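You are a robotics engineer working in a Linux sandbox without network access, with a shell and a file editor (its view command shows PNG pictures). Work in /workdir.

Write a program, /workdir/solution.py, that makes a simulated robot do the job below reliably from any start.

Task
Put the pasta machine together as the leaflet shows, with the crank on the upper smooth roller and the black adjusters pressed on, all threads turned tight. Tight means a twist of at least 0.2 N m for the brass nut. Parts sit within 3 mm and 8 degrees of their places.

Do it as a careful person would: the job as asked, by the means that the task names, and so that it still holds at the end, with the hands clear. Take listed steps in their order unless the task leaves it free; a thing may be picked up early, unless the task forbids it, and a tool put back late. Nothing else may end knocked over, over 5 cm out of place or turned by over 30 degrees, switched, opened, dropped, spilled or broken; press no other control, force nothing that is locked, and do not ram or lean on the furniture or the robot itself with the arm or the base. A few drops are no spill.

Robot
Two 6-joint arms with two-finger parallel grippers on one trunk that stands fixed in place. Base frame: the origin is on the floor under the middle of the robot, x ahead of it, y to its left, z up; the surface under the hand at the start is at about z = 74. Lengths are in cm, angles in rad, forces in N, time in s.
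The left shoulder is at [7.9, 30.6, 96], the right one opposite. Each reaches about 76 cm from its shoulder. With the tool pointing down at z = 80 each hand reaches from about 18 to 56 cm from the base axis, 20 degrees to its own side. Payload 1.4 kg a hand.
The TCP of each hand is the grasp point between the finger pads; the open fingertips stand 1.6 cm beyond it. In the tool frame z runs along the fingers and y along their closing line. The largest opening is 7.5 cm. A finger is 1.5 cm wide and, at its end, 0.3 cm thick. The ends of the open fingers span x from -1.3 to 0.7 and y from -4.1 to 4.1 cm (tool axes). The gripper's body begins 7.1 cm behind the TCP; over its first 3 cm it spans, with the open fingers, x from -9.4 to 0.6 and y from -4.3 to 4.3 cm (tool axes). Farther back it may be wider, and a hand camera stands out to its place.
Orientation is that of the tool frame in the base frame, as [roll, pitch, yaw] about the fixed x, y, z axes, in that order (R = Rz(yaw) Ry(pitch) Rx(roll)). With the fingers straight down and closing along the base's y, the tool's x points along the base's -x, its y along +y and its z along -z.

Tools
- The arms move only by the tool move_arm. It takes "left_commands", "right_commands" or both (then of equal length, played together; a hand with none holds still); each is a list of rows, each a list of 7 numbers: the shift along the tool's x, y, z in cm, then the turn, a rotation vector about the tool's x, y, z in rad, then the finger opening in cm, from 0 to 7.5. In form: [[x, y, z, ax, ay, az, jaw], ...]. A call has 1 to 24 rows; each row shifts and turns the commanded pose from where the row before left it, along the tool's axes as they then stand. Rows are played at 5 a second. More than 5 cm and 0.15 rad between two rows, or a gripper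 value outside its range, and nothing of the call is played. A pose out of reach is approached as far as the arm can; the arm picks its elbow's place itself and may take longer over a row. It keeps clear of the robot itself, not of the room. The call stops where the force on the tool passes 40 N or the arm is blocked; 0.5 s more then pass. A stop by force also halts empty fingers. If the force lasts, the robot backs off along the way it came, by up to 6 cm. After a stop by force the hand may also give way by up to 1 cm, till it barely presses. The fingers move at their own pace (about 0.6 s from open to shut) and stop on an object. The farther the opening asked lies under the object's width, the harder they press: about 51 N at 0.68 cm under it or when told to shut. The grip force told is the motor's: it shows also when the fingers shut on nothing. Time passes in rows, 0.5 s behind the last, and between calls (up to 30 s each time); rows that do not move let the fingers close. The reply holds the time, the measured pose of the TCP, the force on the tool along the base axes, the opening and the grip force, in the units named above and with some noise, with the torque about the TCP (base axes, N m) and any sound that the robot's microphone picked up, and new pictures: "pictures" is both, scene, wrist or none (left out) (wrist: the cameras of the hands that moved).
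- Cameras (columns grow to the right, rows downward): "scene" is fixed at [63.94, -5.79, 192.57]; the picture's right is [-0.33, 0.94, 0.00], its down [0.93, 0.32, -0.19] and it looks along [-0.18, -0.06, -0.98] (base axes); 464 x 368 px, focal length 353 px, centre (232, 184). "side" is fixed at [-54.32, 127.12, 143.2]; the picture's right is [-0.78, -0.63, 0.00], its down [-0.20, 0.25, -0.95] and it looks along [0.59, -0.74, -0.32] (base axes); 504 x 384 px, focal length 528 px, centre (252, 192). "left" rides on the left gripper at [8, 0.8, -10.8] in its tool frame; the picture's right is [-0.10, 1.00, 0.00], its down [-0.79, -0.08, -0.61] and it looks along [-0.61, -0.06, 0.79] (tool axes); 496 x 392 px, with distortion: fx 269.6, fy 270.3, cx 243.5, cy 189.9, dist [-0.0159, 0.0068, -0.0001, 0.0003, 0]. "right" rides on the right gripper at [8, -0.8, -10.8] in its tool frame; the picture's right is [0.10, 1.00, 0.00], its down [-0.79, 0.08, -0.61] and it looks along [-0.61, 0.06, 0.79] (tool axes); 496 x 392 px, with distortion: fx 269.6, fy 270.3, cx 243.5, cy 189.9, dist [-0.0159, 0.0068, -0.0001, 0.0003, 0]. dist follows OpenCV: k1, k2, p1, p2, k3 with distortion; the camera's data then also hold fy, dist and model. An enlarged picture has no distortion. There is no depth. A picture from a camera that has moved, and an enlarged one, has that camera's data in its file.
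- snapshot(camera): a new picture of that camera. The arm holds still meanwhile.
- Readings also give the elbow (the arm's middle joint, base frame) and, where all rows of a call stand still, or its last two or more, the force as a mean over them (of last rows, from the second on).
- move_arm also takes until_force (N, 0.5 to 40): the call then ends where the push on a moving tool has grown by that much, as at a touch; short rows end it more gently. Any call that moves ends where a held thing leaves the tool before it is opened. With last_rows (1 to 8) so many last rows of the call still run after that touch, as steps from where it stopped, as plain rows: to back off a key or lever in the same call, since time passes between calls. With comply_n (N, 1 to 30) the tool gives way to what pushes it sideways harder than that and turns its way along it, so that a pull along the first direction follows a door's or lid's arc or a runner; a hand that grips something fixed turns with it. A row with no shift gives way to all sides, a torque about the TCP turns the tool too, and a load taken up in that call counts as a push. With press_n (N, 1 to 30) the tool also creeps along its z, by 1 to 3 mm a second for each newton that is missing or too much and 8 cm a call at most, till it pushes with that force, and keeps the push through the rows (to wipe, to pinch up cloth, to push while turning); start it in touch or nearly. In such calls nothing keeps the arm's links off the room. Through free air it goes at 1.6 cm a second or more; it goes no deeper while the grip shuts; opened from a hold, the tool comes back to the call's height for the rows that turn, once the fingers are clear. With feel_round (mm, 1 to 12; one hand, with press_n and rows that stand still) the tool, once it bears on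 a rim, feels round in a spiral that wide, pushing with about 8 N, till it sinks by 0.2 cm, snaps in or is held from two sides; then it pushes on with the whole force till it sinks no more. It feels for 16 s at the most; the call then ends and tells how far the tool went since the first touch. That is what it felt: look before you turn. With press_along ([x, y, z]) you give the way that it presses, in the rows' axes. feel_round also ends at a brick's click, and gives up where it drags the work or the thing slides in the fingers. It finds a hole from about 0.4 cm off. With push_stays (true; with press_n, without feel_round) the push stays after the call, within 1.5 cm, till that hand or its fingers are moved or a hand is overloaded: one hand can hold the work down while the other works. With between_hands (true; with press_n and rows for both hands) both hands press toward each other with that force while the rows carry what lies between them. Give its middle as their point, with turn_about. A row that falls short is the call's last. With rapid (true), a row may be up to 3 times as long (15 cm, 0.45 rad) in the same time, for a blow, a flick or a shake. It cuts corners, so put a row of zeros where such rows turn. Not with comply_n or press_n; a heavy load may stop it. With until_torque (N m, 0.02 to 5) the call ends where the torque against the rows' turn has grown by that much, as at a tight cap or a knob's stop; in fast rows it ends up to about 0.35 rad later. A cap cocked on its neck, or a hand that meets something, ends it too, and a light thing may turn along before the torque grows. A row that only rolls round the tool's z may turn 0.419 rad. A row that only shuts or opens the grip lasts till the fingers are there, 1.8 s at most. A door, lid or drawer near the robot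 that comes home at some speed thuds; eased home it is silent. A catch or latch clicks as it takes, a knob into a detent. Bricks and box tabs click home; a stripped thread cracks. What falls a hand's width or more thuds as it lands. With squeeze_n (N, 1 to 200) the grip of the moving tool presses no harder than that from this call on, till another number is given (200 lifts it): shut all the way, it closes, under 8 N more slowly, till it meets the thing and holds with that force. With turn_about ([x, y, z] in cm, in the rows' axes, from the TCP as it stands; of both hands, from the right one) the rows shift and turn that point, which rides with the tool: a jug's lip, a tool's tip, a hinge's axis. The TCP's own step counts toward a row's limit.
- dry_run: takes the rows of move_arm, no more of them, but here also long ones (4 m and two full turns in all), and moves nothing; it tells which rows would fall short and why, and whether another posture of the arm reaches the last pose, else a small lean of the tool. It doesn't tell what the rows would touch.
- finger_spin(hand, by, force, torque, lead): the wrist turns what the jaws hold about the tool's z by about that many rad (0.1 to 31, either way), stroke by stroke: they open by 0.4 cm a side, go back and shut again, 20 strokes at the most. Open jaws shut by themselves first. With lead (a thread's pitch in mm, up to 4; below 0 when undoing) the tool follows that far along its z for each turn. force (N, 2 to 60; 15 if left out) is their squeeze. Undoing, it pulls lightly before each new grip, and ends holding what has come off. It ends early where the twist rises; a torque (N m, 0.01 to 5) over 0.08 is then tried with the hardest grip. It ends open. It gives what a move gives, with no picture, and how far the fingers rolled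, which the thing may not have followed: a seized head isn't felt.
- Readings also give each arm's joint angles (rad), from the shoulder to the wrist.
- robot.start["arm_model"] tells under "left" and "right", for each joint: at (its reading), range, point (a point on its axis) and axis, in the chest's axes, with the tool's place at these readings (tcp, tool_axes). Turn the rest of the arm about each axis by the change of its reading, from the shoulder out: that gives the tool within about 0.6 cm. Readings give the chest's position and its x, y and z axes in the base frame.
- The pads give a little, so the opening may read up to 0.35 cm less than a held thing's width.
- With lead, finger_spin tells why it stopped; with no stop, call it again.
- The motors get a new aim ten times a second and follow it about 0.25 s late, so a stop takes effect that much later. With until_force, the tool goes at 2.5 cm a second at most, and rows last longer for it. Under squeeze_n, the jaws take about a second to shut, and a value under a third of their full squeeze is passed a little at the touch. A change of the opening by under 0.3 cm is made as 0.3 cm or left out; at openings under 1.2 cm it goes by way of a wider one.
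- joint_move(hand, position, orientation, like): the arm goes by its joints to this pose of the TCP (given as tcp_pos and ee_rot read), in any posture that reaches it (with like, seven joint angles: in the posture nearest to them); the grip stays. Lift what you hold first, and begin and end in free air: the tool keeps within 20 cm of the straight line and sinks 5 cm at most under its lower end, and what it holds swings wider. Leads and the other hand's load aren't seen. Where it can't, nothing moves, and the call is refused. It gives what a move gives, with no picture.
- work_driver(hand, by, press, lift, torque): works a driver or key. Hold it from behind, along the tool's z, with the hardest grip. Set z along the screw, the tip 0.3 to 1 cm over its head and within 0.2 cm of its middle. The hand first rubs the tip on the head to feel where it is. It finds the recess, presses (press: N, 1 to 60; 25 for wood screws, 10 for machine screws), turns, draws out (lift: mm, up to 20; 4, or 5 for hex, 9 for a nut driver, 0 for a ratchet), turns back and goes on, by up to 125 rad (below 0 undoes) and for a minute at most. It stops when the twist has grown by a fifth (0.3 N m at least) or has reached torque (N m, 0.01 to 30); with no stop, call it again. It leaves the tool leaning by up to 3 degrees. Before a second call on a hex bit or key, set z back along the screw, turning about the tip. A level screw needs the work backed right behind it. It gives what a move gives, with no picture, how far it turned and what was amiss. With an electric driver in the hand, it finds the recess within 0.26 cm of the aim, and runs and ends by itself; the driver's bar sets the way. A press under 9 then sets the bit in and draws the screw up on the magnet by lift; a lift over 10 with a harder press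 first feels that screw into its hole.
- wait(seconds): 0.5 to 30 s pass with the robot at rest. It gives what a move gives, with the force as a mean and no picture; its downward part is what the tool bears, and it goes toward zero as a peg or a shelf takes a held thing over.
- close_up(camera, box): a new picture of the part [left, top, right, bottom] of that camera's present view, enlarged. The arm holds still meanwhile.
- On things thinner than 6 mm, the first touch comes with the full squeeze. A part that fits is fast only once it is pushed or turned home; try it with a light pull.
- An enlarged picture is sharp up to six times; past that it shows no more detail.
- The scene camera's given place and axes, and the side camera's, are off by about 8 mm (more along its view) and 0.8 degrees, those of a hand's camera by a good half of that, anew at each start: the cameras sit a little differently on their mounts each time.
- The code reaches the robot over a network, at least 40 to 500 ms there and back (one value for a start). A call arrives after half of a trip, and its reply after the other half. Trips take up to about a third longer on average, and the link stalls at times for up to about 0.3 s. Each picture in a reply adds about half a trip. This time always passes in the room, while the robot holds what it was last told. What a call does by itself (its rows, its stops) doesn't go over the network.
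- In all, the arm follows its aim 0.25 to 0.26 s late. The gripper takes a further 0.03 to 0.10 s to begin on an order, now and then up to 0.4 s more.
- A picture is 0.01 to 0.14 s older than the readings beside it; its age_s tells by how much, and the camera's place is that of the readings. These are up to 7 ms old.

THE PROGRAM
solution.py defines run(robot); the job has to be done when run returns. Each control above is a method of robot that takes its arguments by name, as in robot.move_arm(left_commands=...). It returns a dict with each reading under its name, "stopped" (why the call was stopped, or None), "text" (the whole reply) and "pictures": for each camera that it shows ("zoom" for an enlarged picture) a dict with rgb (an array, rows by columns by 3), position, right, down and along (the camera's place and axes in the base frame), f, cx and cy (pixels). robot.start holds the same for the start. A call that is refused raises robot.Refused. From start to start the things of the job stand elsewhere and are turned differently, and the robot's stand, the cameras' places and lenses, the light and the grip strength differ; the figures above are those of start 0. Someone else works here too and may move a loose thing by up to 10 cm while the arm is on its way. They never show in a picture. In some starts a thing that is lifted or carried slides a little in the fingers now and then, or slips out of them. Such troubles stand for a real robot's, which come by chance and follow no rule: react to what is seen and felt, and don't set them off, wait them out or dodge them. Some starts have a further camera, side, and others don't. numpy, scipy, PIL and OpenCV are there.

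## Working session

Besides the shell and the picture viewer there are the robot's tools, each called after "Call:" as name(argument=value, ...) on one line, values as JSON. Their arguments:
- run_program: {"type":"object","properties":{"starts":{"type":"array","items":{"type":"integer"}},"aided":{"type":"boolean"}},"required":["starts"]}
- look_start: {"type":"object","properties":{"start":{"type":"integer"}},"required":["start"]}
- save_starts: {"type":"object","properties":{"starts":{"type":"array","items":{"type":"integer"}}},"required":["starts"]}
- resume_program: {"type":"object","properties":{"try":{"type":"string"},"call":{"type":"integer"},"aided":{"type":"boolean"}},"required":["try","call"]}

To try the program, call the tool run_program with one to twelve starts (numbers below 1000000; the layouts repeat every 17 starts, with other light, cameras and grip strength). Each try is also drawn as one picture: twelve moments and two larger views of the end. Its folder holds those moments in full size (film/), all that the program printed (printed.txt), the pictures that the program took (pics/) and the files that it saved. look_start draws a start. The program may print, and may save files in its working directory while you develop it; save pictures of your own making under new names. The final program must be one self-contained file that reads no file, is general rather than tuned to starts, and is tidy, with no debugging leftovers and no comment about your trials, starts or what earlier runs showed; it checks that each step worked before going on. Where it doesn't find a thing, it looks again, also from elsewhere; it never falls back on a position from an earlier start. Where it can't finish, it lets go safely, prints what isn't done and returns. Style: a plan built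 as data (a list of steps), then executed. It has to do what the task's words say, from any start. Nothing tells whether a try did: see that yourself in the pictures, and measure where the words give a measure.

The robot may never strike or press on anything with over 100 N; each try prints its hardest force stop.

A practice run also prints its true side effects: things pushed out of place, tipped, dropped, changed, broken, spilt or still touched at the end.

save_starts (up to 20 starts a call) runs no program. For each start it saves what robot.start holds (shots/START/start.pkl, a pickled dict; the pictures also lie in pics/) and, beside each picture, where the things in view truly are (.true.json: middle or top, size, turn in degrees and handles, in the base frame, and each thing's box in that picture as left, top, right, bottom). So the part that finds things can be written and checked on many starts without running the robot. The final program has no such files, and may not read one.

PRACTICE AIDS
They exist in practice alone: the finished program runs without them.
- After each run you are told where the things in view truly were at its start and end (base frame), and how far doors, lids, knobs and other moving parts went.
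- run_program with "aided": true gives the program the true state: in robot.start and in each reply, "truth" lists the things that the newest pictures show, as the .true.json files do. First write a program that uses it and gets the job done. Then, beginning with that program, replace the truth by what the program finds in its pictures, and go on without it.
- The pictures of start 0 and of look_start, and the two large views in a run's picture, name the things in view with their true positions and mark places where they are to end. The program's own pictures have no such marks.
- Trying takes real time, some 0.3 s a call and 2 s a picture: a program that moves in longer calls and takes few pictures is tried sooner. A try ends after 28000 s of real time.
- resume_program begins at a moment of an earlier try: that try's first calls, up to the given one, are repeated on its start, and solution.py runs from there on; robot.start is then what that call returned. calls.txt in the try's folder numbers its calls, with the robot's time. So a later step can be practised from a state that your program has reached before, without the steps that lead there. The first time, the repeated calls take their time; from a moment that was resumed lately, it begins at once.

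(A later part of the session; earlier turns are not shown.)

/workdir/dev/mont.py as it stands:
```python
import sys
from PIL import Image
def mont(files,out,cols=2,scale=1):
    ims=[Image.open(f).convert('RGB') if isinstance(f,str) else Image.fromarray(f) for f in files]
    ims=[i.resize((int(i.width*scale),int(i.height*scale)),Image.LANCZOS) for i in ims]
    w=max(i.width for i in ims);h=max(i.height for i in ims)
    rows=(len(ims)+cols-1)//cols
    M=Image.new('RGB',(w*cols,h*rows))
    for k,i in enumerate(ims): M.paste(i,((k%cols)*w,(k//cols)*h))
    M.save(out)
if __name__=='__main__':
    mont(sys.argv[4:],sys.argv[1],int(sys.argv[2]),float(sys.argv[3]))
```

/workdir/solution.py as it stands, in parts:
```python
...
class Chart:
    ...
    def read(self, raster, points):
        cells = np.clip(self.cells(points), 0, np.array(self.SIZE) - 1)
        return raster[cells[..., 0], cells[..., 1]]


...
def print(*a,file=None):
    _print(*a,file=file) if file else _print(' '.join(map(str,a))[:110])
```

Call:
run_program(starts=[100,101,102,103,104,105])

```text
start 100: the program ran to its end; ended at 1714 s after 863 calls; force stops 0; side effects: none; picture: runs/053_start100/film.png
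truly, at the start (base frame, cm): machine base middle [49.9, 2.4, 80.6], turned -91.0 degrees; smooth roller middle [47.2, 34.4, 76.6], turned -100.0 degrees; ribbed roller middle [53.6, 33.3, 76.6], turned -100.0 degrees; smooth roller middle [70.6, 27.7, 75.4], turned 6.0 degrees; ribbed roller middle [40.8, 35.5, 76.6], turned -100.0 degrees; slide block middle [63.7, 15.1, 75.0], turned 156.0 degrees; slide block middle [50.4, 17.8, 75.0], turned 21.0 degrees; side frame middle [54.7, -24.0, 79.9], turned -90.0 degrees; top bar middle [28.9, -20.2, 75.1], turned -177.0 degrees; slide block middle [66.6, 10.1, 75.0], turned 177.0 degrees; slide block middle [60.8, 9.8, 75.0], turned 13.0 degrees; side frame middle [54.7, -31.0, 79.9], turned -90.0 degrees; top bar middle [38.4, -31.7, 76.3], turned 95.0 degrees; gear guard middle [64.5, -1.1, 79.4], turned 140.0 degrees; crank handle middle [33.7, -7.0, 75.0], turned -94.0 degrees; brass nut middle [52.6, -14.8, 74.9], turned -46.0 degrees
truly, at the end (base frame, cm): machine base middle [42.5, 1.7, 80.6], turned -91.0 degrees; smooth roller middle [46.0, -0.6, 79.5], turned -91.0 degrees; ribbed roller middle [38.9, -0.6, 79.5], turned -91.0 degrees; smooth roller middle [46.0, -0.6, 82.1], turned -91.0 degrees; ribbed roller middle [39.0, -0.7, 82.1], turned -91.0 degrees; slide block middle [45.9, -8.4, 83.6], turned 89.0 degrees; slide block middle [46.1, 8.2, 83.6], turned 89.0 degrees; side frame middle [42.6, 8.2, 80.3], turned -91.0 degrees; top bar middle [42.6, 8.2, 85.8], turned -91.0 degrees; slide block middle [38.9, -8.4, 83.6], turned 89.0 degrees; slide block middle [39.1, 8.2, 83.6], turned 89.0 degrees; side frame middle [42.4, -8.4, 80.3], turned -91.0 degrees; top bar middle [42.4, -8.4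, 85.8], turned -90.0 degrees; gear guard middle [42.6, 11.2, 80.6], turned -90.0 degrees; crank handle middle [45.7, -13.1, 79.2], turned -91.0 degrees; brass nut middle [42.4, -8.4, 86.9], turned 146.0 degrees
the pasta machine is put together

start 101: the program ran to its end; ended at 2047 s after 998 calls; force stops 0; side effects: none; picture: runs/053_start101/film.png
truly, at the start (base frame, cm): machine base middle [55.3, 7.3, 80.6], turned -88.0 degrees; smooth roller middle [44.9, 35.9, 76.6], turned -91.0 degrees; ribbed roller middle [63.2, 45.6, 75.3], turned 95.0 degrees; smooth roller middle [57.9, 35.8, 76.6], turned -91.0 degrees; ribbed roller middle [38.4, 36.0, 76.6], turned -91.0 degrees; slide block middle [40.6, 21.2, 75.0], turned -160.0 degrees; slide block middle [52.5, 24.0, 75.0], turned 91.0 degrees; side frame middle [68.0, -17.5, 79.9], turned -89.0 degrees; top bar middle [57.3, -34.5, 75.1], turned 39.0 degrees; slide block middle [36.2, 17.1, 75.0], turned 91.0 degrees; slide block middle [39.9, -2.8, 75.0], turned 99.0 degrees; side frame middle [68.1, -24.5, 79.9], turned -89.0 degrees; top bar middle [34.8, -22.3, 75.1], turned -7.0 degrees; gear guard middle [71.0, 7.9, 79.4], turned -12.0 degrees; crank handle middle [39.2, 6.8, 75.0], turned -89.0 degrees; brass nut middle [60.6, -11.1, 74.9], turned 31.0 degrees
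truly, at the end (base frame, cm): machine base middle [42.5, 0.2, 80.6], turned -92.0 degrees; smooth roller middle [45.9, -2.3, 79.5], turned -92.0 degrees; ribbed roller middle [38.9, -2.1, 79.5], turned -92.0 degrees; smooth roller middle [45.9, -2.2, 82.1], turned -92.0 degrees; ribbed roller middle [38.9, -2.1, 82.1], turned -92.0 degrees; slide block middle [45.5, -10.0, 83.6], turned -92.0 degrees; slide block middle [46.2, 6.6, 83.6], turned 88.0 degrees; side frame middle [42.1, -9.9, 80.3], turned -92.0 degrees; top bar middle [42.8, 6.7, 85.8], turned -92.0 degrees; slide block middle [38.6, -9.7, 83.6], turned 88.0 degrees; slide block middle [39.3, 6.8, 83.6], turned 88.0 degrees; side frame middle [42.8, 6.7, 80.3], turned -92.0 degrees; top bar middle [42.0, -9.9, 85.8], turned -93.0 degrees; gear guard middle [42.9, 9.7, 80.6], turned -92.0 degrees; crank handle middle [45.2, -14.7, 79.2], turned -93.0 degrees; brass nut middle [42.7, 6.7, 86.9], turned 70.0 degrees
fit the rear slide block at the crank end: the slide block slipped out of the fingers
the pasta machine is put together

start 102: the program ran to its end; ended at 1947 s after 1015 calls; force stops 0; side effects: none; picture: runs/053_start102/film.png
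truly, at the start (base frame, cm): machine base middle [49.6, -5.1, 80.6], turned -90.0 degrees; smooth roller middle [48.0, 25.2, 76.6], turned -105.0 degrees; ribbed roller middle [54.3, 23.5, 76.6], turned -105.0 degrees; smooth roller middle [67.7, 20.7, 75.5], turned 164.0 degrees; ribbed roller middle [41.8, 26.8, 76.6], turned -105.0 degrees; slide block middle [38.8, 10.0, 75.0], turned 142.0 degrees; slide block middle [30.7, -9.9, 75.0], turned -149.0 degrees; side frame middle [56.8, -37.5, 79.9], turned -85.0 degrees; top bar middle [40.2, -54.4, 75.1], turned -85.0 degrees; slide block middle [35.0, 0.9, 75.0], turned 29.0 degrees; slide block middle [66.0, -14.1, 75.0], turned 90.0 degrees; side frame middle [57.4, -44.5, 79.9], turned -85.0 degrees; top bar middle [61.0, -27.0, 75.1], turned -83.0 degrees; gear guard middle [62.2, -0.8, 79.4], turned 9.0 degrees; crank handle middle [35.6, -19.5, 75.0], turned -92.0 degrees; brass nut middle [36.1, -27.3, 74.9], turned 113.0 degrees
truly, at the end (base frame, cm): machine base middle [42.2, -1.4, 80.6], turned -84.0 degrees; smooth roller middle [46.0, -3.4, 79.5], turned -84.0 degrees; ribbed roller middle [39.1, -4.2, 79.5], turned -84.0 degrees; smooth roller middle [46.0, -3.3, 82.1], turned -84.0 degrees; ribbed roller middle [39.0, -4.1, 82.1], turned -84.0 degrees; slide block middle [45.0, 5.5, 83.6], turned 96.0 degrees; slide block middle [38.1, 4.6, 83.6], turned 96.0 degrees; side frame middle [43.3, -11.5, 80.3], turned -84.0 degrees; top bar middle [41.6, 5.0, 85.8], turned -83.0 degrees; slide block middle [39.8, -11.9, 83.6], turned 96.0 degrees; slide block middle [46.8, -11.1, 83.6], turned 96.0 degrees; side frame middle [41.5, 5.0, 80.3], turned -84.0 degrees; top bar middle [43.3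, -11.5, 85.8], turned -84.0 degrees; gear guard middle [41.3, 8.0, 80.6], turned -84.0 degrees; crank handle middle [47.3, -15.7, 79.2], turned -84.0 degrees; brass nut middle [43.3, -11.5, 86.9], turned -35.0 degrees
fit the top bar at the crank end: the fingers missed the top bar
the pasta machine is put together

start 103: the program ran to its end; ended at 2436 s after 1301 calls; force stops 0; side effects: none; picture: runs/053_start103/film.png
truly, at the start (base frame, cm): machine base middle [59.0, 14.0, 80.6], turned -81.0 degrees; smooth roller middle [39.7, 46.3, 76.6], turned -103.0 degrees; ribbed roller middle [46.1, 44.9, 76.6], turned -103.0 degrees; smooth roller middle [59.0, 50.1, 75.5], turned 36.0 degrees; ribbed roller middle [33.4, 47.7, 76.6], turned -103.0 degrees; slide block middle [44.7, 12.1, 75.0], turned -59.0 degrees; slide block middle [40.6, 20.9, 75.0], turned -87.0 degrees; side frame middle [54.7, -14.0, 79.9], turned -90.0 degrees; top bar middle [34.2, -12.9, 76.3], turned -110.0 degrees; slide block middle [30.7, 14.4, 75.0], turned 76.0 degrees; slide block middle [45.5, -6.3, 75.0], turned 95.0 degrees; side frame middle [54.7, -21.0, 79.9], turned -90.0 degrees; top bar middle [65.7, -6.5, 75.1], turned -80.0 degrees; gear guard middle [65.7, 33.8, 79.4], turned -101.0 degrees; crank handle middle [41.7, 3.8, 75.0], turned -78.0 degrees; brass nut middle [61.6, -28.5, 74.9], turned -106.0 degrees
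truly, at the end (base frame, cm): machine base middle [43.6, 5.1, 80.6], turned -91.0 degrees; smooth roller middle [47.1, 2.8, 82.1], turned -91.0 degrees; ribbed roller middle [40.1, 2.9, 82.1], turned -91.0 degrees; smooth roller middle [47.1, 2.6, 79.5], turned -91.0 degrees; ribbed roller middle [40.1, 2.7, 79.5], turned -91.0 degrees; slide block middle [47.3, 11.5, 83.6], turned -91.0 degrees; slide block middle [47.0, -5.0, 83.6], turned -91.0 degrees; side frame middle [43.5, -5.0, 80.3], turned -91.0 degrees; top bar middle [43.8, 11.6, 85.8], turned -91.0 degrees; slide block middle [40.3, 11.7, 83.6], turned -91.0 degrees; slide block middle [39.9, -4.9, 83.6], turned 89.0 degrees; side frame middle [43.8, 11.6, 80.3], turned -91.0 degrees; top bar middle [43.5, -5.0, 85.8], turned -91.0 degrees; gear guard middle [43.7, 14.6, 80.6], turned -91.0 degrees; crank handle middle [47.0, -9.7, 79.2], turned -91.0 degrees; brass nut middle [43.7, 11.6, 86.9], turned -70.0 degrees
bring the base within reach: the base does not come within reach
fit the side frame at the crank end: the side frame slipped out of the fingers
the rear slide block at the guard end has left the fingers
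fit the rear slide block at the guard end: the slide block slipped out of the fingers
fit the front slide block at the crank end: the slide block is not where it was
the pasta machine is put together

start 104: the program ran to its end; ended at 1970 s after 978 calls; force stops 0; side effects: none; picture: runs/053_start104/film.png
truly, at the start (base frame, cm): machine base middle [45.5, 2.8, 80.6], turned -90.0 degrees; smooth roller middle [35.2, 31.5, 76.6], turned -90.0 degrees; ribbed roller middle [41.7, 31.5, 76.6], turned -90.0 degrees; smooth roller middle [48.2, 31.5, 76.6], turned -90.0 degrees; ribbed roller middle [28.7, 31.5, 76.6], turned -90.0 degrees; slide block middle [33.7, 13.7, 75.0], turned -24.0 degrees; slide block middle [27.6, 16.7, 75.0], turned 135.0 degrees; side frame middle [58.3, -24.1, 79.9], turned -115.0 degrees; top bar middle [29.6, -15.5, 75.1], turned -116.0 degrees; slide block middle [32.9, 7.6, 75.0], turned 166.0 degrees; slide block middle [41.1, -12.7, 75.0], turned -22.0 degrees; side frame middle [55.3, -30.5, 79.9], turned -115.0 degrees; top bar middle [38.1, -38.4, 75.1], turned -19.0 degrees; gear guard middle [58.0, 26.8, 79.4], turned -10.0 degrees; crank handle middle [29.5, -2.8, 75.0], turned -91.0 degrees; brass nut middle [58.1, 4.0, 74.9], turned 162.0 degrees
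truly, at the end (base frame, cm): machine base middle [44.2, 2.7, 80.6], turned -94.0 degrees; smooth roller middle [47.5, -0.1, 79.5], turned -94.0 degrees; ribbed roller middle [40.5, 0.6, 79.5], turned -94.0 degrees; smooth roller middle [47.5, 0.2, 82.1], turned -94.0 degrees; ribbed roller middle [40.6, 0.6, 82.1], turned -94.0 degrees; slide block middle [41.2, 9.4, 83.6], turned 86.0 degrees; slide block middle [40.0, -7.1, 83.6], turned 86.0 degrees; side frame middle [44.6, 9.1, 80.3], turned -94.0 degrees; top bar middle [43.4, -7.4, 85.8], turned -94.0 degrees; slide block middle [47.0, -7.6, 83.6], turned 86.0 degrees; slide block middle [48.1, 9.0, 83.6], turned -94.0 degrees; side frame middle [43.5, -7.4, 80.3], turned -94.0 degrees; top bar middle [44.6, 9.1, 85.8], turned -94.0 degrees; gear guard middle [44.9, 12.1, 80.6], turned -94.0 degrees; crank handle middle [46.6, -12.3, 79.2], turned -94.0 degrees; brass nut middle [43.5, -7.4, 86.9], turned -105.0 degrees
fit the adjuster at the crank end: the adjuster slipped out of the fingers
fit the crank: the crank slipped out of the fingers
the pasta machine is put together

start 105: the program ran to its end; ended at 1621 s after 896 calls; force stops 0; side effects: none; picture: runs/053_start105/film.png
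truly, at the start (base frame, cm): machine base middle [57.3, 5.9, 80.6], turned -92.0 degrees; smooth roller middle [44.0, 38.6, 76.6], turned -85.0 degrees; ribbed roller middle [50.5, 39.1, 76.6], turned -85.0 degrees; smooth roller middle [63.4, 46.7, 75.5], turned 43.0 degrees; ribbed roller middle [37.5, 38.0, 76.6], turned -85.0 degrees; slide block middle [40.6, 24.5, 75.0], turned -6.0 degrees; slide block middle [45.8, 10.5, 75.0], turned -22.0 degrees; side frame middle [60.2, -20.1, 79.9], turned -93.0 degrees; top bar middle [43.3, -20.8, 76.3], turned -88.0 degrees; slide block middle [44.4, -9.0, 75.0], turned 2.0 degrees; slide block middle [44.4, 19.4, 75.0], turned -94.0 degrees; side frame middle [59.9, -27.0, 79.9], turned -93.0 degrees; top bar middle [41.9, -26.8, 76.3], turned -103.0 degrees; gear guard middle [66.6, 26.5, 79.4], turned 119.0 degrees; crank handle middle [40.8, 1.5, 75.0], turned -90.0 degrees; brass nut middle [56.2, -12.5, 74.9], turned -134.0 degrees
truly, at the end (base frame, cm): machine base middle [44.1, 2.2, 80.6], turned -93.0 degrees; smooth roller middle [47.5, -0.2, 79.5], turned -93.0 degrees; ribbed roller middle [40.6, 0.1, 82.1], turned -93.0 degrees; smooth roller middle [47.5, -0.2, 82.1], turned -93.0 degrees; ribbed roller middle [40.5, 0.2, 79.5], turned -93.0 degrees; slide block middle [40.1, -7.7, 83.6], turned 85.0 degrees; slide block middle [47.1, -8.0, 83.6], turned 87.0 degrees; side frame middle [43.6, -7.8, 80.3], turned -93.0 degrees; top bar middle [44.5, 8.7, 85.8], turned -93.0 degrees; slide block middle [41.0, 8.9, 83.6], turned -92.0 degrees; slide block middle [48.0, 8.6, 83.6], turned -93.0 degrees; side frame middle [44.5, 8.7, 80.3], turned -93.0 degrees; top bar middle [43.6, -7.8,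 85.8], turned -94.0 degrees; gear guard middle [44.6, 11.7, 80.6], turned -93.0 degrees; crank handle middle [46.6, -12.6, 79.2], turned -93.0 degrees; brass nut middle [44.5, 8.7, 86.9], turned -121.0 degrees
bring the base within reach: the slide block is not where it was
the pasta machine is put together
```

```bash
cd /workdir; ls runs/053_start100 runs/053_start100/film; for s in 100 101 102 103 104 105; do echo == $s; grep -E "TROUBLE|LOST|DROP|POOR|END" runs/053_start$s/log.txt | cut -c1-200; done; cat src/m_tpress.py src/m_thread.py
```

```text
runs/053_start100:
calls.txt
film
film.png
log.txt
ov
pics
printed.txt
rec.pkl
solution.py
state_107.pkl
state_129.pkl
state_169.pkl
state_17.pkl
state_191.pkl
state_211.pkl
state_232.pkl
state_251.pkl
state_269.pkl
state_303.pkl
state_330.pkl
state_364.pkl
state_385.pkl
state_418.pkl
state_439.pkl
state_47.pkl
state_552.pkl
state_576.pkl
state_63.pkl
state_698.pkl
state_736.pkl
state_776.pkl
state_828.pkl
state_849.pkl
state_861.pkl
state_863.pkl
view_17.pkl
view_96.pkl

runs/053_start100/film:
00_0s.png
01_55s.png
02_109s.png
03_161s.png
04_248s.png
05_387s.png
06_617s.png
07_811s.png
08_1000s.png
09_1173s.png
10_1443s.png
11_1714s.png
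== 100
c863 p197 t1714 END real 1924 cpu 189 rss 847
== 101
c308 p88 t630 LOST slide block [37.39 18.03 78.47]
c308 p88 t630 TROUBLE the slide block slipped out of the fingers 
c998 p236 t2047 END real 2106 cpu 169 rss 787
== 102
c421 p115 t838 TROUBLE the fingers missed the top bar 
c1015 p259 t1947 END real 2098 cpu 172 rss 844
== 103
c252 p90 t481 TROUBLE the base does not come within reach 
c276 p102 t521 LOST side frame [ 56.52 -13.18  84.84]
c276 p102 t521 TROUBLE the side frame slipped out of the fingers 
c460 p147 t882 LOST slide block [ 46.69 -36.94  82.88]
c460 p147 t882 TROUBLE the slide block slipped out of the fingers 
c626 p234 t1163 TROUBLE the slide block is not where it was 
c1301 p419 t2436 END real 2511 cpu 357 rss 784
== 104
c826 p182 t1672 LOST adjuster [ 34.35 -42.99  84.87]
c826 p182 t1672 TROUBLE the adjuster slipped out of the fingers 
c902 p203 t1830 LOST crank [28.89 -2.45 78.09]
c902 p203 t1830 TROUBLE the crank slipped out of the fingers 
c978 p224 t1970 END real 2161 cpu 171 rss 396
== 105
c66 p30 t135 TROUBLE the slide block is not where it was 
c896 p220 t1621 END real 1770 cpu 129 rss 795
# ---------------------------------------------------------------- pressing push fits home

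TIP = np.array([0, 0, 1.6])


def press(arm, tool, way, point, forces):
    """Pushes harder step by step at a pose in touch, till something snaps home; tells whether it did."""
    for force in forces:
        if "snap" in arm.heard or not arm.glide(tool, free=False, force=force * way, point=point, rest=2):
            break
        trace("  press", force, arm.reply[arm.hand + "_wrist_force"], arm.miss(tool, point))
    return "snap" in arm.heard


def pushing_pose(world, arms, point, way):
    """The arm and the tool pose with which shut fingertips push on a point with least give in the joints."""
    square = Rotation.align_vectors([way], [EZ])[0].as_matrix()
    leans = [np.eye(3)] + [rot(rot(EZ * a * DEG) @ EX * lean * DEG) for lean in (14, 28, 42) for a in range(0, 360, 30)]
    tools = np.array([pose(point, square @ lean @ rot(EZ * a * DEG)) @ shift(*-TIP) for lean in leans for a in range(0, 360, 20)])
    solids, options = world.obstacles(), []
    for arm in arms:
        q, margin, _ = arm.kin.solve(tools)
        margin = np.minimum(margin, arm.kin.margin(tools - pose(STAND_OFF * way) + np.eye(4)))
        chosen = np.flatnonzero(margin > 0.08)
        if len(chosen):
            room = np.minimum(*(clearance(world, arm, tools[chosen] - pose(back * way) + np.eye(4), 0.0, solids) for back in (1.2, STAND_OFF)))
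            for k in chosen[room > 0.7]:
                give = arm.torque_for(q[k], 20 * way, TIP) / STIFFNESS
                pressed = q[k] + 1.5 * give
                free = min(margin[k], (pressed - arm.kin.limits[:, 0]).min(), (arm.kin.limits[:, 1] - pressed).min(), pressed[2] - 0.5)
                if free > 0.03:
                    options.append((30 * np.linalg.norm(give) + 0.35 / free + 3 * (1 - tools[k, :3, 2] @ way), k, arm.hand, give))
    if not options:
        raise Trouble("no hand can get behind the part to push it")
    _, k, hand, give = min(options)
    trace("push pose", hand, tools[k][:3, :3].round(2).tolist(), "give", give, "q", world.arms[hand].kin.solve(tools[k])[0][0])
    return world.arms[hand], tools[k]


def push_in(world, seat, depth, forces):
    """Pushes a seated part along its way in with shut fingertips, this far out from its seat; gives the arm."""
    point, way = seat.T[:3, 3] + depth * seat.out, -seat.out
    arm, tool = pushing_pose(world, world.arms.values(), apply(world.machine, point), world.machine[:3, :3] @ way)
    own = inv(world.machine) @ tool
    travel(world, use(world, arm), world.machine @ moved(own, -STAND_OFF * way), 0.0, rest=2)
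    confirm_machine(world, arm)
    arm.reach(world.machine @ moved(own, -0.8 * way), 0.15, TIP)
    tool, way, arm.heard = world.machine @ moved(own, 0.2 * way), world.machine[:3, :3] @ way, ""
    arm.glide(tool, 0.4, free=False)
    world.filled[seat].snapped = press(arm, tool, way, TIP, forces)
    arm.relax()
    arm.glide(moved(arm.tool, -STAND_OFF * way), 1.2, free=False)
    world.calibration.loosen(0.3, 1.0)
    return arm


def press_home(world, seat):
    """Presses an adjuster on till it snaps."""
    if not world.filled[seat].snapped:
        arm = push_in(world, seat, 3.4, (8, 16, 22, 26, 30, 34, 38))
        if height_in(world, arm, seat, (0.0, *seat.gates)) > 0.25 or not world.filled[seat].snapped:
            raise Trouble(f"{seat.name} does not snap home")


def settle_crank(world, seat):
    """Looks whether the crank has stayed home while it swung down, and else pushes it on."""
    arm = nearest_arm(world, seat)
    for _ in range(3):
        height = height_in(world, arm, seat, (0.0, 0.6, 1.2))
        if height < 0.15:
            return
        arm = push_in(world, seat, 3.2 + max(0.0, height - 0.5), (4, 8))
    raise Trouble(f"{seat.name} does not stay on its axle")
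# ---------------------------------------------------------------- turning the nuts

PITCH, STROKE = 0.125, 3.3
NUT_GRIP = next(g for g in NUT.grips if g.T[2, 2] < -0.999)


class Screwing:
    """A hand over a nut that sits on its thread; angles count clockwise from above."""

    OPEN, LIGHT, TIGHT = 3.7, 2.1, 0.3

    def __init__(self, world, arm, nut, height):
        self.world, self.arm, self.nut, self.height, self.free = world, arm, nut, height, []
        angles, span = np.arange(0, 4 * math.pi, 0.05), round(STROKE / 0.05) + 1
        margins = arm.kin.margin(np.array([self.tool(angle) for angle in angles]))
        least = [margins[k:k + span].min() for k in range(len(angles) // 2)]
        self.first, self.margin = angles[np.argmax(least)], max(least)
        self.last = self.first + STROKE

    def tool(self, angle):
        return self.world.machine @ self.nut.seat @ shift(z=self.height) @ turn(EZ, -angle) @ NUT_GRIP.T

    @property
    def angle(self):
        middle = self.first + STROKE / 2
        return middle + wrap(-heading(inv(self.world.machine @ self.nut.seat) @ self.arm.tool @ inv(NUT_GRIP.T)) - middle)

    @property
    def twist(self):
        return self.arm.reply[self.arm.hand + "_moment"][2]

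    def swing(self, start, end, **options):
        count = max(2, math.ceil(abs(end - start) / 0.144))
        tools = np.array([self.tool(angle) for angle in np.linspace(start, end, count + 1)[1:]])
        if not self.arm.follow(list(self.arm.kin.solve(tools)[0]), **options):
            raise Trouble("the hand was stopped at a nut")

    def drive(self, start, end):
        self.height = max(0.0, self.height - PITCH * (end - start) / (2 * math.pi))
        self.swing(start, end, free=False, force=(0, 0, -1.5))
        trace("  drive %.2f h %.2f" % (end, self.height), self.twist, "%.3f" % (self.arm.aim - self.arm.read)[5], self.arm.reply[self.arm.hand + "_wrist_force"], self.arm.reply[self.arm.hand + "_finger_force"], self.arm.width,
              self.world.machine[:3, :3].T @ self.arm.miss(self.tool(end)))

    def regrip(self, angle, opening, look=True):
        """Opens the fingers, turns them back, measures the nut's height and closes them again."""
        arm = self.arm
        if arm.jaw != self.OPEN:
            arm.grip(self.OPEN)
            if np.linalg.norm(arm.miss(self.tool(self.angle))) > 0.35:
                arm.reach(self.tool(self.angle), 0.25, tries=2)
            self.swing(self.angle, angle)
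        if look or gap(arm.tool, self.tool(angle))[0] > 0.5 or abs(self.angle - angle) > 0.06:
            if not self.world.sight_machine(arm, self.world.close_up(arm, apply(self.world.machine @ self.nut.seat, (0, 0, -2)), 8.0)):
                confirm_machine(self.world, arm)
            height, support = measure(self.world, arm, self.nut, EZ, [self.height])
            self.height = max(0.0, height) if support > 0.45 else self.height
        if np.linalg.norm(arm.miss(self.tool(angle))) > 0.15:
            arm.reach(self.tool(angle), 0.15, tries=2)
        if np.linalg.norm(arm.miss(self.tool(angle))) > 0.5:
            raise Trouble("the hand does not settle over the nut")
        arm.grip(opening)
        if not 1.6 < arm.width < 2.9:
            raise Trouble("the fingers do not find the nut")

    def run_down(self):
        """Turns the nut with a light grip till it meets the bar; gives the twist that the free nut takes."""
        for count in range(24):
            self.regrip(self.first, self.LIGHT, count % 3 == 0 or self.height < 0.25)
            angles = np.linspace(self.first, self.last, 2 if self.height > 0.17 else 8)
            for start, end in zip(angles, angles[1:]):
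                self.drive(start, end)
                if self.height < 0.1 and self.twist > np.median(self.free or [0.05]) + 0.11:
                    return
                self.free.append(self.twist)
        raise Trouble("a nut does not run down its thread")

    def tighten(self):
        """Runs the nut down and turns it on with the hardest grip; gives the twist that it then takes beyond friction."""
        self.run_down()
        angle, free = self.first + 1.0, np.median(self.free or [0.05])
        self.arm.relax()
        self.regrip(angle, 0.0)
        for _ in range(8):
            self.drive(angle, angle + 0.12)
            angle += 0.12
            if self.twist > free + self.TIGHT:
                break
        trace("tight", self.twist, free)
        return self.twist - free


def tighten(world, seat):
    """Screws a nut that sits on its rod down to the bar and tight."""
    nut = world.filled[seat]
    arms = sorted(world.arms.values(), key=lambda arm: np.linalg.norm(arm.tool[:3, 3] - apply(world.machine, seat.T[:3, 3])) > 10)
    options = [Screwing(world, arm, nut, seat.rest) for arm in arms]
    screwing = options[0] if options[0].margin > 0.1 else max(options, key=lambda option: option.margin)
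    if screwing.margin < 0:
        raise Trouble(f"no hand can turn {seat.name}")
    arm = use(world, screwing.arm)
    travel(world, arm, screwing.tool(screwing.first) @ shift(z=-3.0), Screwing.OPEN, rest=2)
    confirm_machine(world, arm)
    screwing.height = max(0.0, height_in(world, arm, seat, (seat.rest, 0.0, *seat.gates)))
    if gap(arm.tool, screwing.tool(screwing.first))[0] > 5:
        travel(world, arm, screwing.tool(screwing.first) @ shift(z=-3.0), rest=2)
    arm.reach(screwing.tool(screwing.first), 0.15, tries=2)
    twist = screwing.tighten()
    let_go(world, arm, Screwing.OPEN)
    world.calibration.loosen(0.3, 1.5)
    confirm_machine(world, arm)
    if height_in(world, arm, seat, (0.0, seat.rest)) > 0.25 or twist < 0.24:
        raise Trouble(f"{seat.name} is not tight")
```

View /workdir/runs/053_start104/film.png

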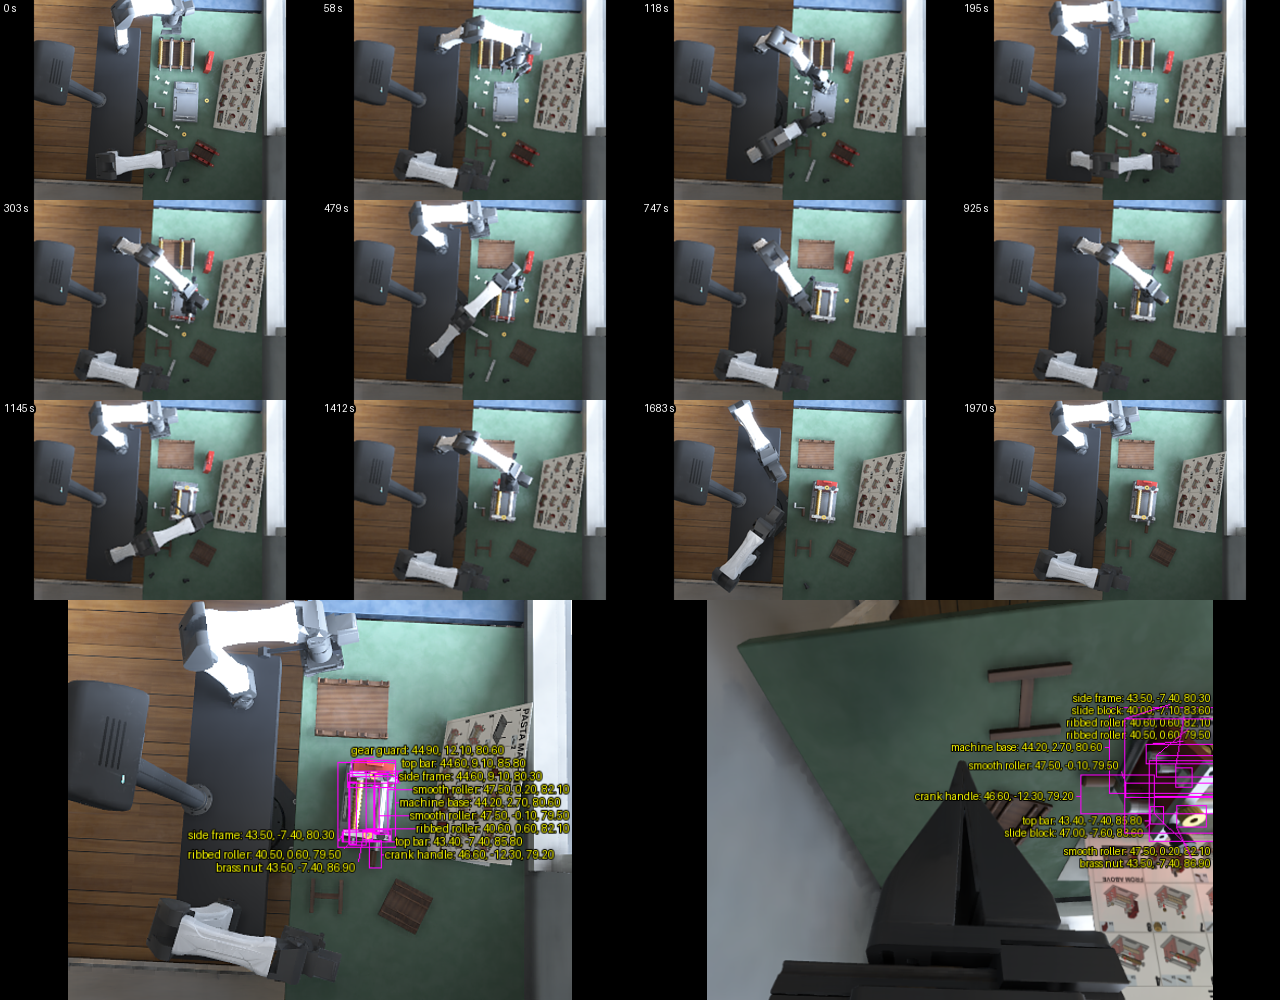

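```bash
cd /workdir; f=""; for s in 100 101 102 103 104 105; do f="$f $(ls runs/053_start$s/pics/*.png | tail -2 | tr '\n' ' ')"; grep -E " tight |snap|height (crank|adj)" runs/053_start$s/log.txt | cut -c1-140 | tail -8; done; python3 dev/mont.py /tmp/m.jpg 4 0.7 $f
```

```text
c547 p135 t1100 tight 0.46 0.04
c693 p162 t1371 tight 0.42 0.05
c772 p178 t1547 TEXT ['heard: snap'] 'snap'
c823 p189 t1643 TEXT ['heard: snap'] 'snap'
c634 p165 t1294 tight 0.4 0.04
c798 p195 t1636 tight 0.38 0.04
c897 p215 t1849 TEXT ['heard: snap'] 'snap'
c952 p226 t1966 TEXT ['heard: snap'] 'snap'
c652 p188 t1235 tight 0.39 0.05
c784 p211 t1504 tight 0.35 0.04
c912 p238 t1753 TEXT ['heard: snap'] 'snap'
c974 p250 t1874 TEXT ['heard: snap'] 'snap'
c970 p354 t1819 tight 0.38 0.05
c1118 p379 t2096 tight 0.49 0.05
c1205 p398 t2264 TEXT ['heard: snap'] 'snap'
c1262 p410 t2368 TEXT ['heard: snap'] 'snap'
c493 p118 t1019 tight 0.4 0.04
c670 p149 t1361 tight 0.44 0.055
c809 p178 t1636 TEXT ['heard: snap'] 'snap'
c889 p201 t1806 TEXT ['heard: snap'] 'snap'
c593 p164 t1080 tight 0.34 0.04
c742 p189 t1345 tight 0.45 0.055
c819 p205 t1490 TEXT ['heard: snap'] 'snap'
c857 p212 t1560 TEXT ['heard: snap'] 'snap'
```

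View /tmp/m.jpg

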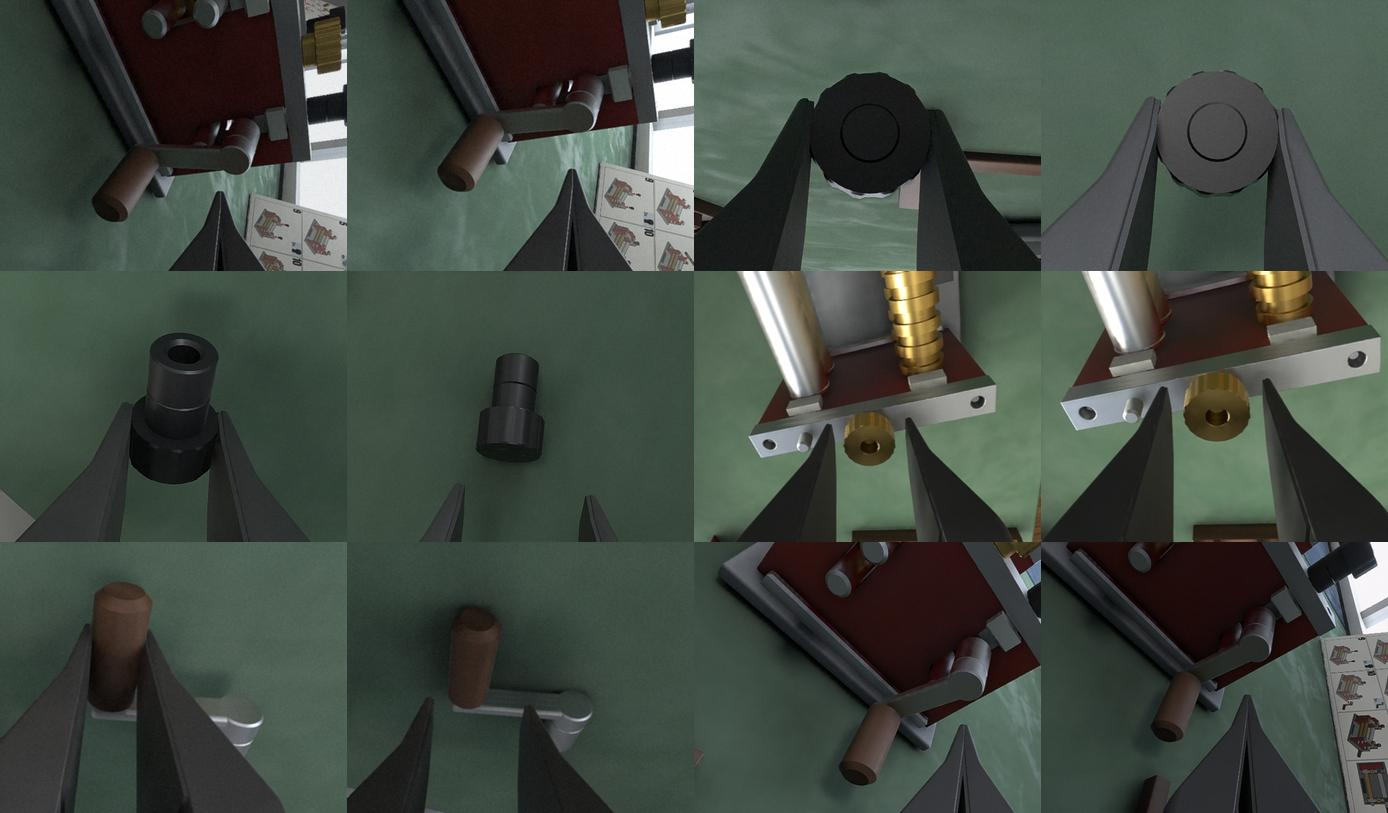

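```bash
cd /workdir; cat dev/build.py; cat > dev/final.py <<'E'
"""Builds the clean program: the sources without their tracing statements."""
import ast, glob, re, sys
src=''.join(open(f).read().rstrip('\n')+'\n\n\n' for f in sorted(glob.glob('/workdir/src/*.py'))).rstrip('\n')+'\n'
DEBUG={'trace','record','snap','checkpoint','record_view'}
lines=src.split('\n'); drop=set()
def is_debug(n): return isinstance(n,ast.Expr) and isinstance(n.value,ast.Call) and getattr(n.value.func,'id',None) in DEBUG
for n in ast.walk(ast.parse(src)):
    for field in ('body','orelse'):
        b=getattr(n,field,None)
        if isinstance(b,list) and b:
            for s in b:
                if is_debug(s): drop|=set(range(s.lineno-1,s.end_lineno))
            if all(is_debug(s) for s in b):
                if isinstance(n,ast.If) and field=='body' and not n.orelse: drop|=set(range(n.lineno-1,n.end_lineno))
                else: print('EMPTY BODY at',n.lineno,lines[n.lineno-1])
out='\n'.join(l for k,l in enumerate(lines) if k not in drop and l not in ('import time','import traceback'))
tree=ast.parse(out)
for w in DEBUG|{'traceback','time'}:
    for n in ast.walk(tree):
        if isinstance(n,ast.Name) and n.id==w: print('LEFT',w,n.lineno,out.split('\n')[n.lineno-1])
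loads={n.id for n in ast.walk(tree) if isinstance(n,ast.Name) and isinstance(n.ctx,ast.Load)}|{n.attr for n in ast.walk(tree) if isinstance(n,ast.Attribute) and isinstance(n.ctx,ast.Load)}
for n in ast.walk(tree):
    if isinstance(n,(ast.FunctionDef,ast.ClassDef)) and n.name not in loads and not n.name.startswith('__') and n.name!='run': print('UNUSED def',n.name)
    if isinstance(n,ast.Attribute) and isinstance(n.ctx,ast.Store) and n.attr not in loads: print('UNUSED attr',n.attr,n.lineno)
    if isinstance(n,ast.FunctionDef):
        L={m.id for m in ast.walk(n) if isinstance(m,ast.Name) and isinstance(m.ctx,ast.Load)}
        for m in ast.walk(n):
            if isinstance(m,ast.Name) and isinstance(m.ctx,ast.Store) and m.id not in L and m.id!='_': print('UNUSED local',n.name,m.id)
        for a in n.args.args:
            if a.arg not in L and a.arg!='self': print('UNUSED arg',n.name,a.arg)
    if isinstance(n,(ast.Import,ast.ImportFrom)):
        for a in n.names:
            if (a.asname or a.name) not in loads: print('UNUSED import',a.name)
for n in tree.body:
    if isinstance(n,ast.Assign):
        for m in ast.walk(n):
            if isinstance(m,ast.Name) and isinstance(m.ctx,ast.Store) and m.id not in loads and m.id!='_': print('UNUSED global',m.id)
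open(sys.argv[1] if len(sys.argv)>1 else '/workdir/solution.py','w').write(out)
print(out.count('\n'),'lines; longest',max(map(len,out.split('\n'))))
E
python3 dev/final.py /tmp/final.py; head -30 /tmp/final.py
```

```text
#!/usr/bin/env python3
"""build.py [extra files...]: concatenates src/*.py (+extras) into solution.py"""
import sys,glob
fs=sorted(glob.glob('/workdir/src/*.py'))+sys.argv[1:]
open('/workdir/solution.py','w').write('\n\n\n'.join(open(f).read().strip('\n') for f in fs)+'\n')
UNUSED arg let_go world
UNUSED local follow before
3404 lines; longest 157
"""Assembles the pasta machine with two arms, guided by the scene camera and the hand cameras."""
import copy
import itertools
import math

import cv2
import numpy as np
from scipy import ndimage
from scipy.optimize import linprog
from scipy.spatial.transform import Rotation


class Trouble(Exception):
    """A step did not work out."""


# ---------------------------------------------------------------- poses (4x4 matrices, cm)

HANDS = ("left", "right")
EX, EY, EZ = np.eye(3)
DEG = math.pi / 180


def unit(v):
    v = np.asarray(v, float)
    return v / (np.linalg.norm(v, axis=-1, keepdims=True) + 1e-12)


def rot(vector):
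    return cv2.Rodrigues(np.array(vector, float))[0]
```

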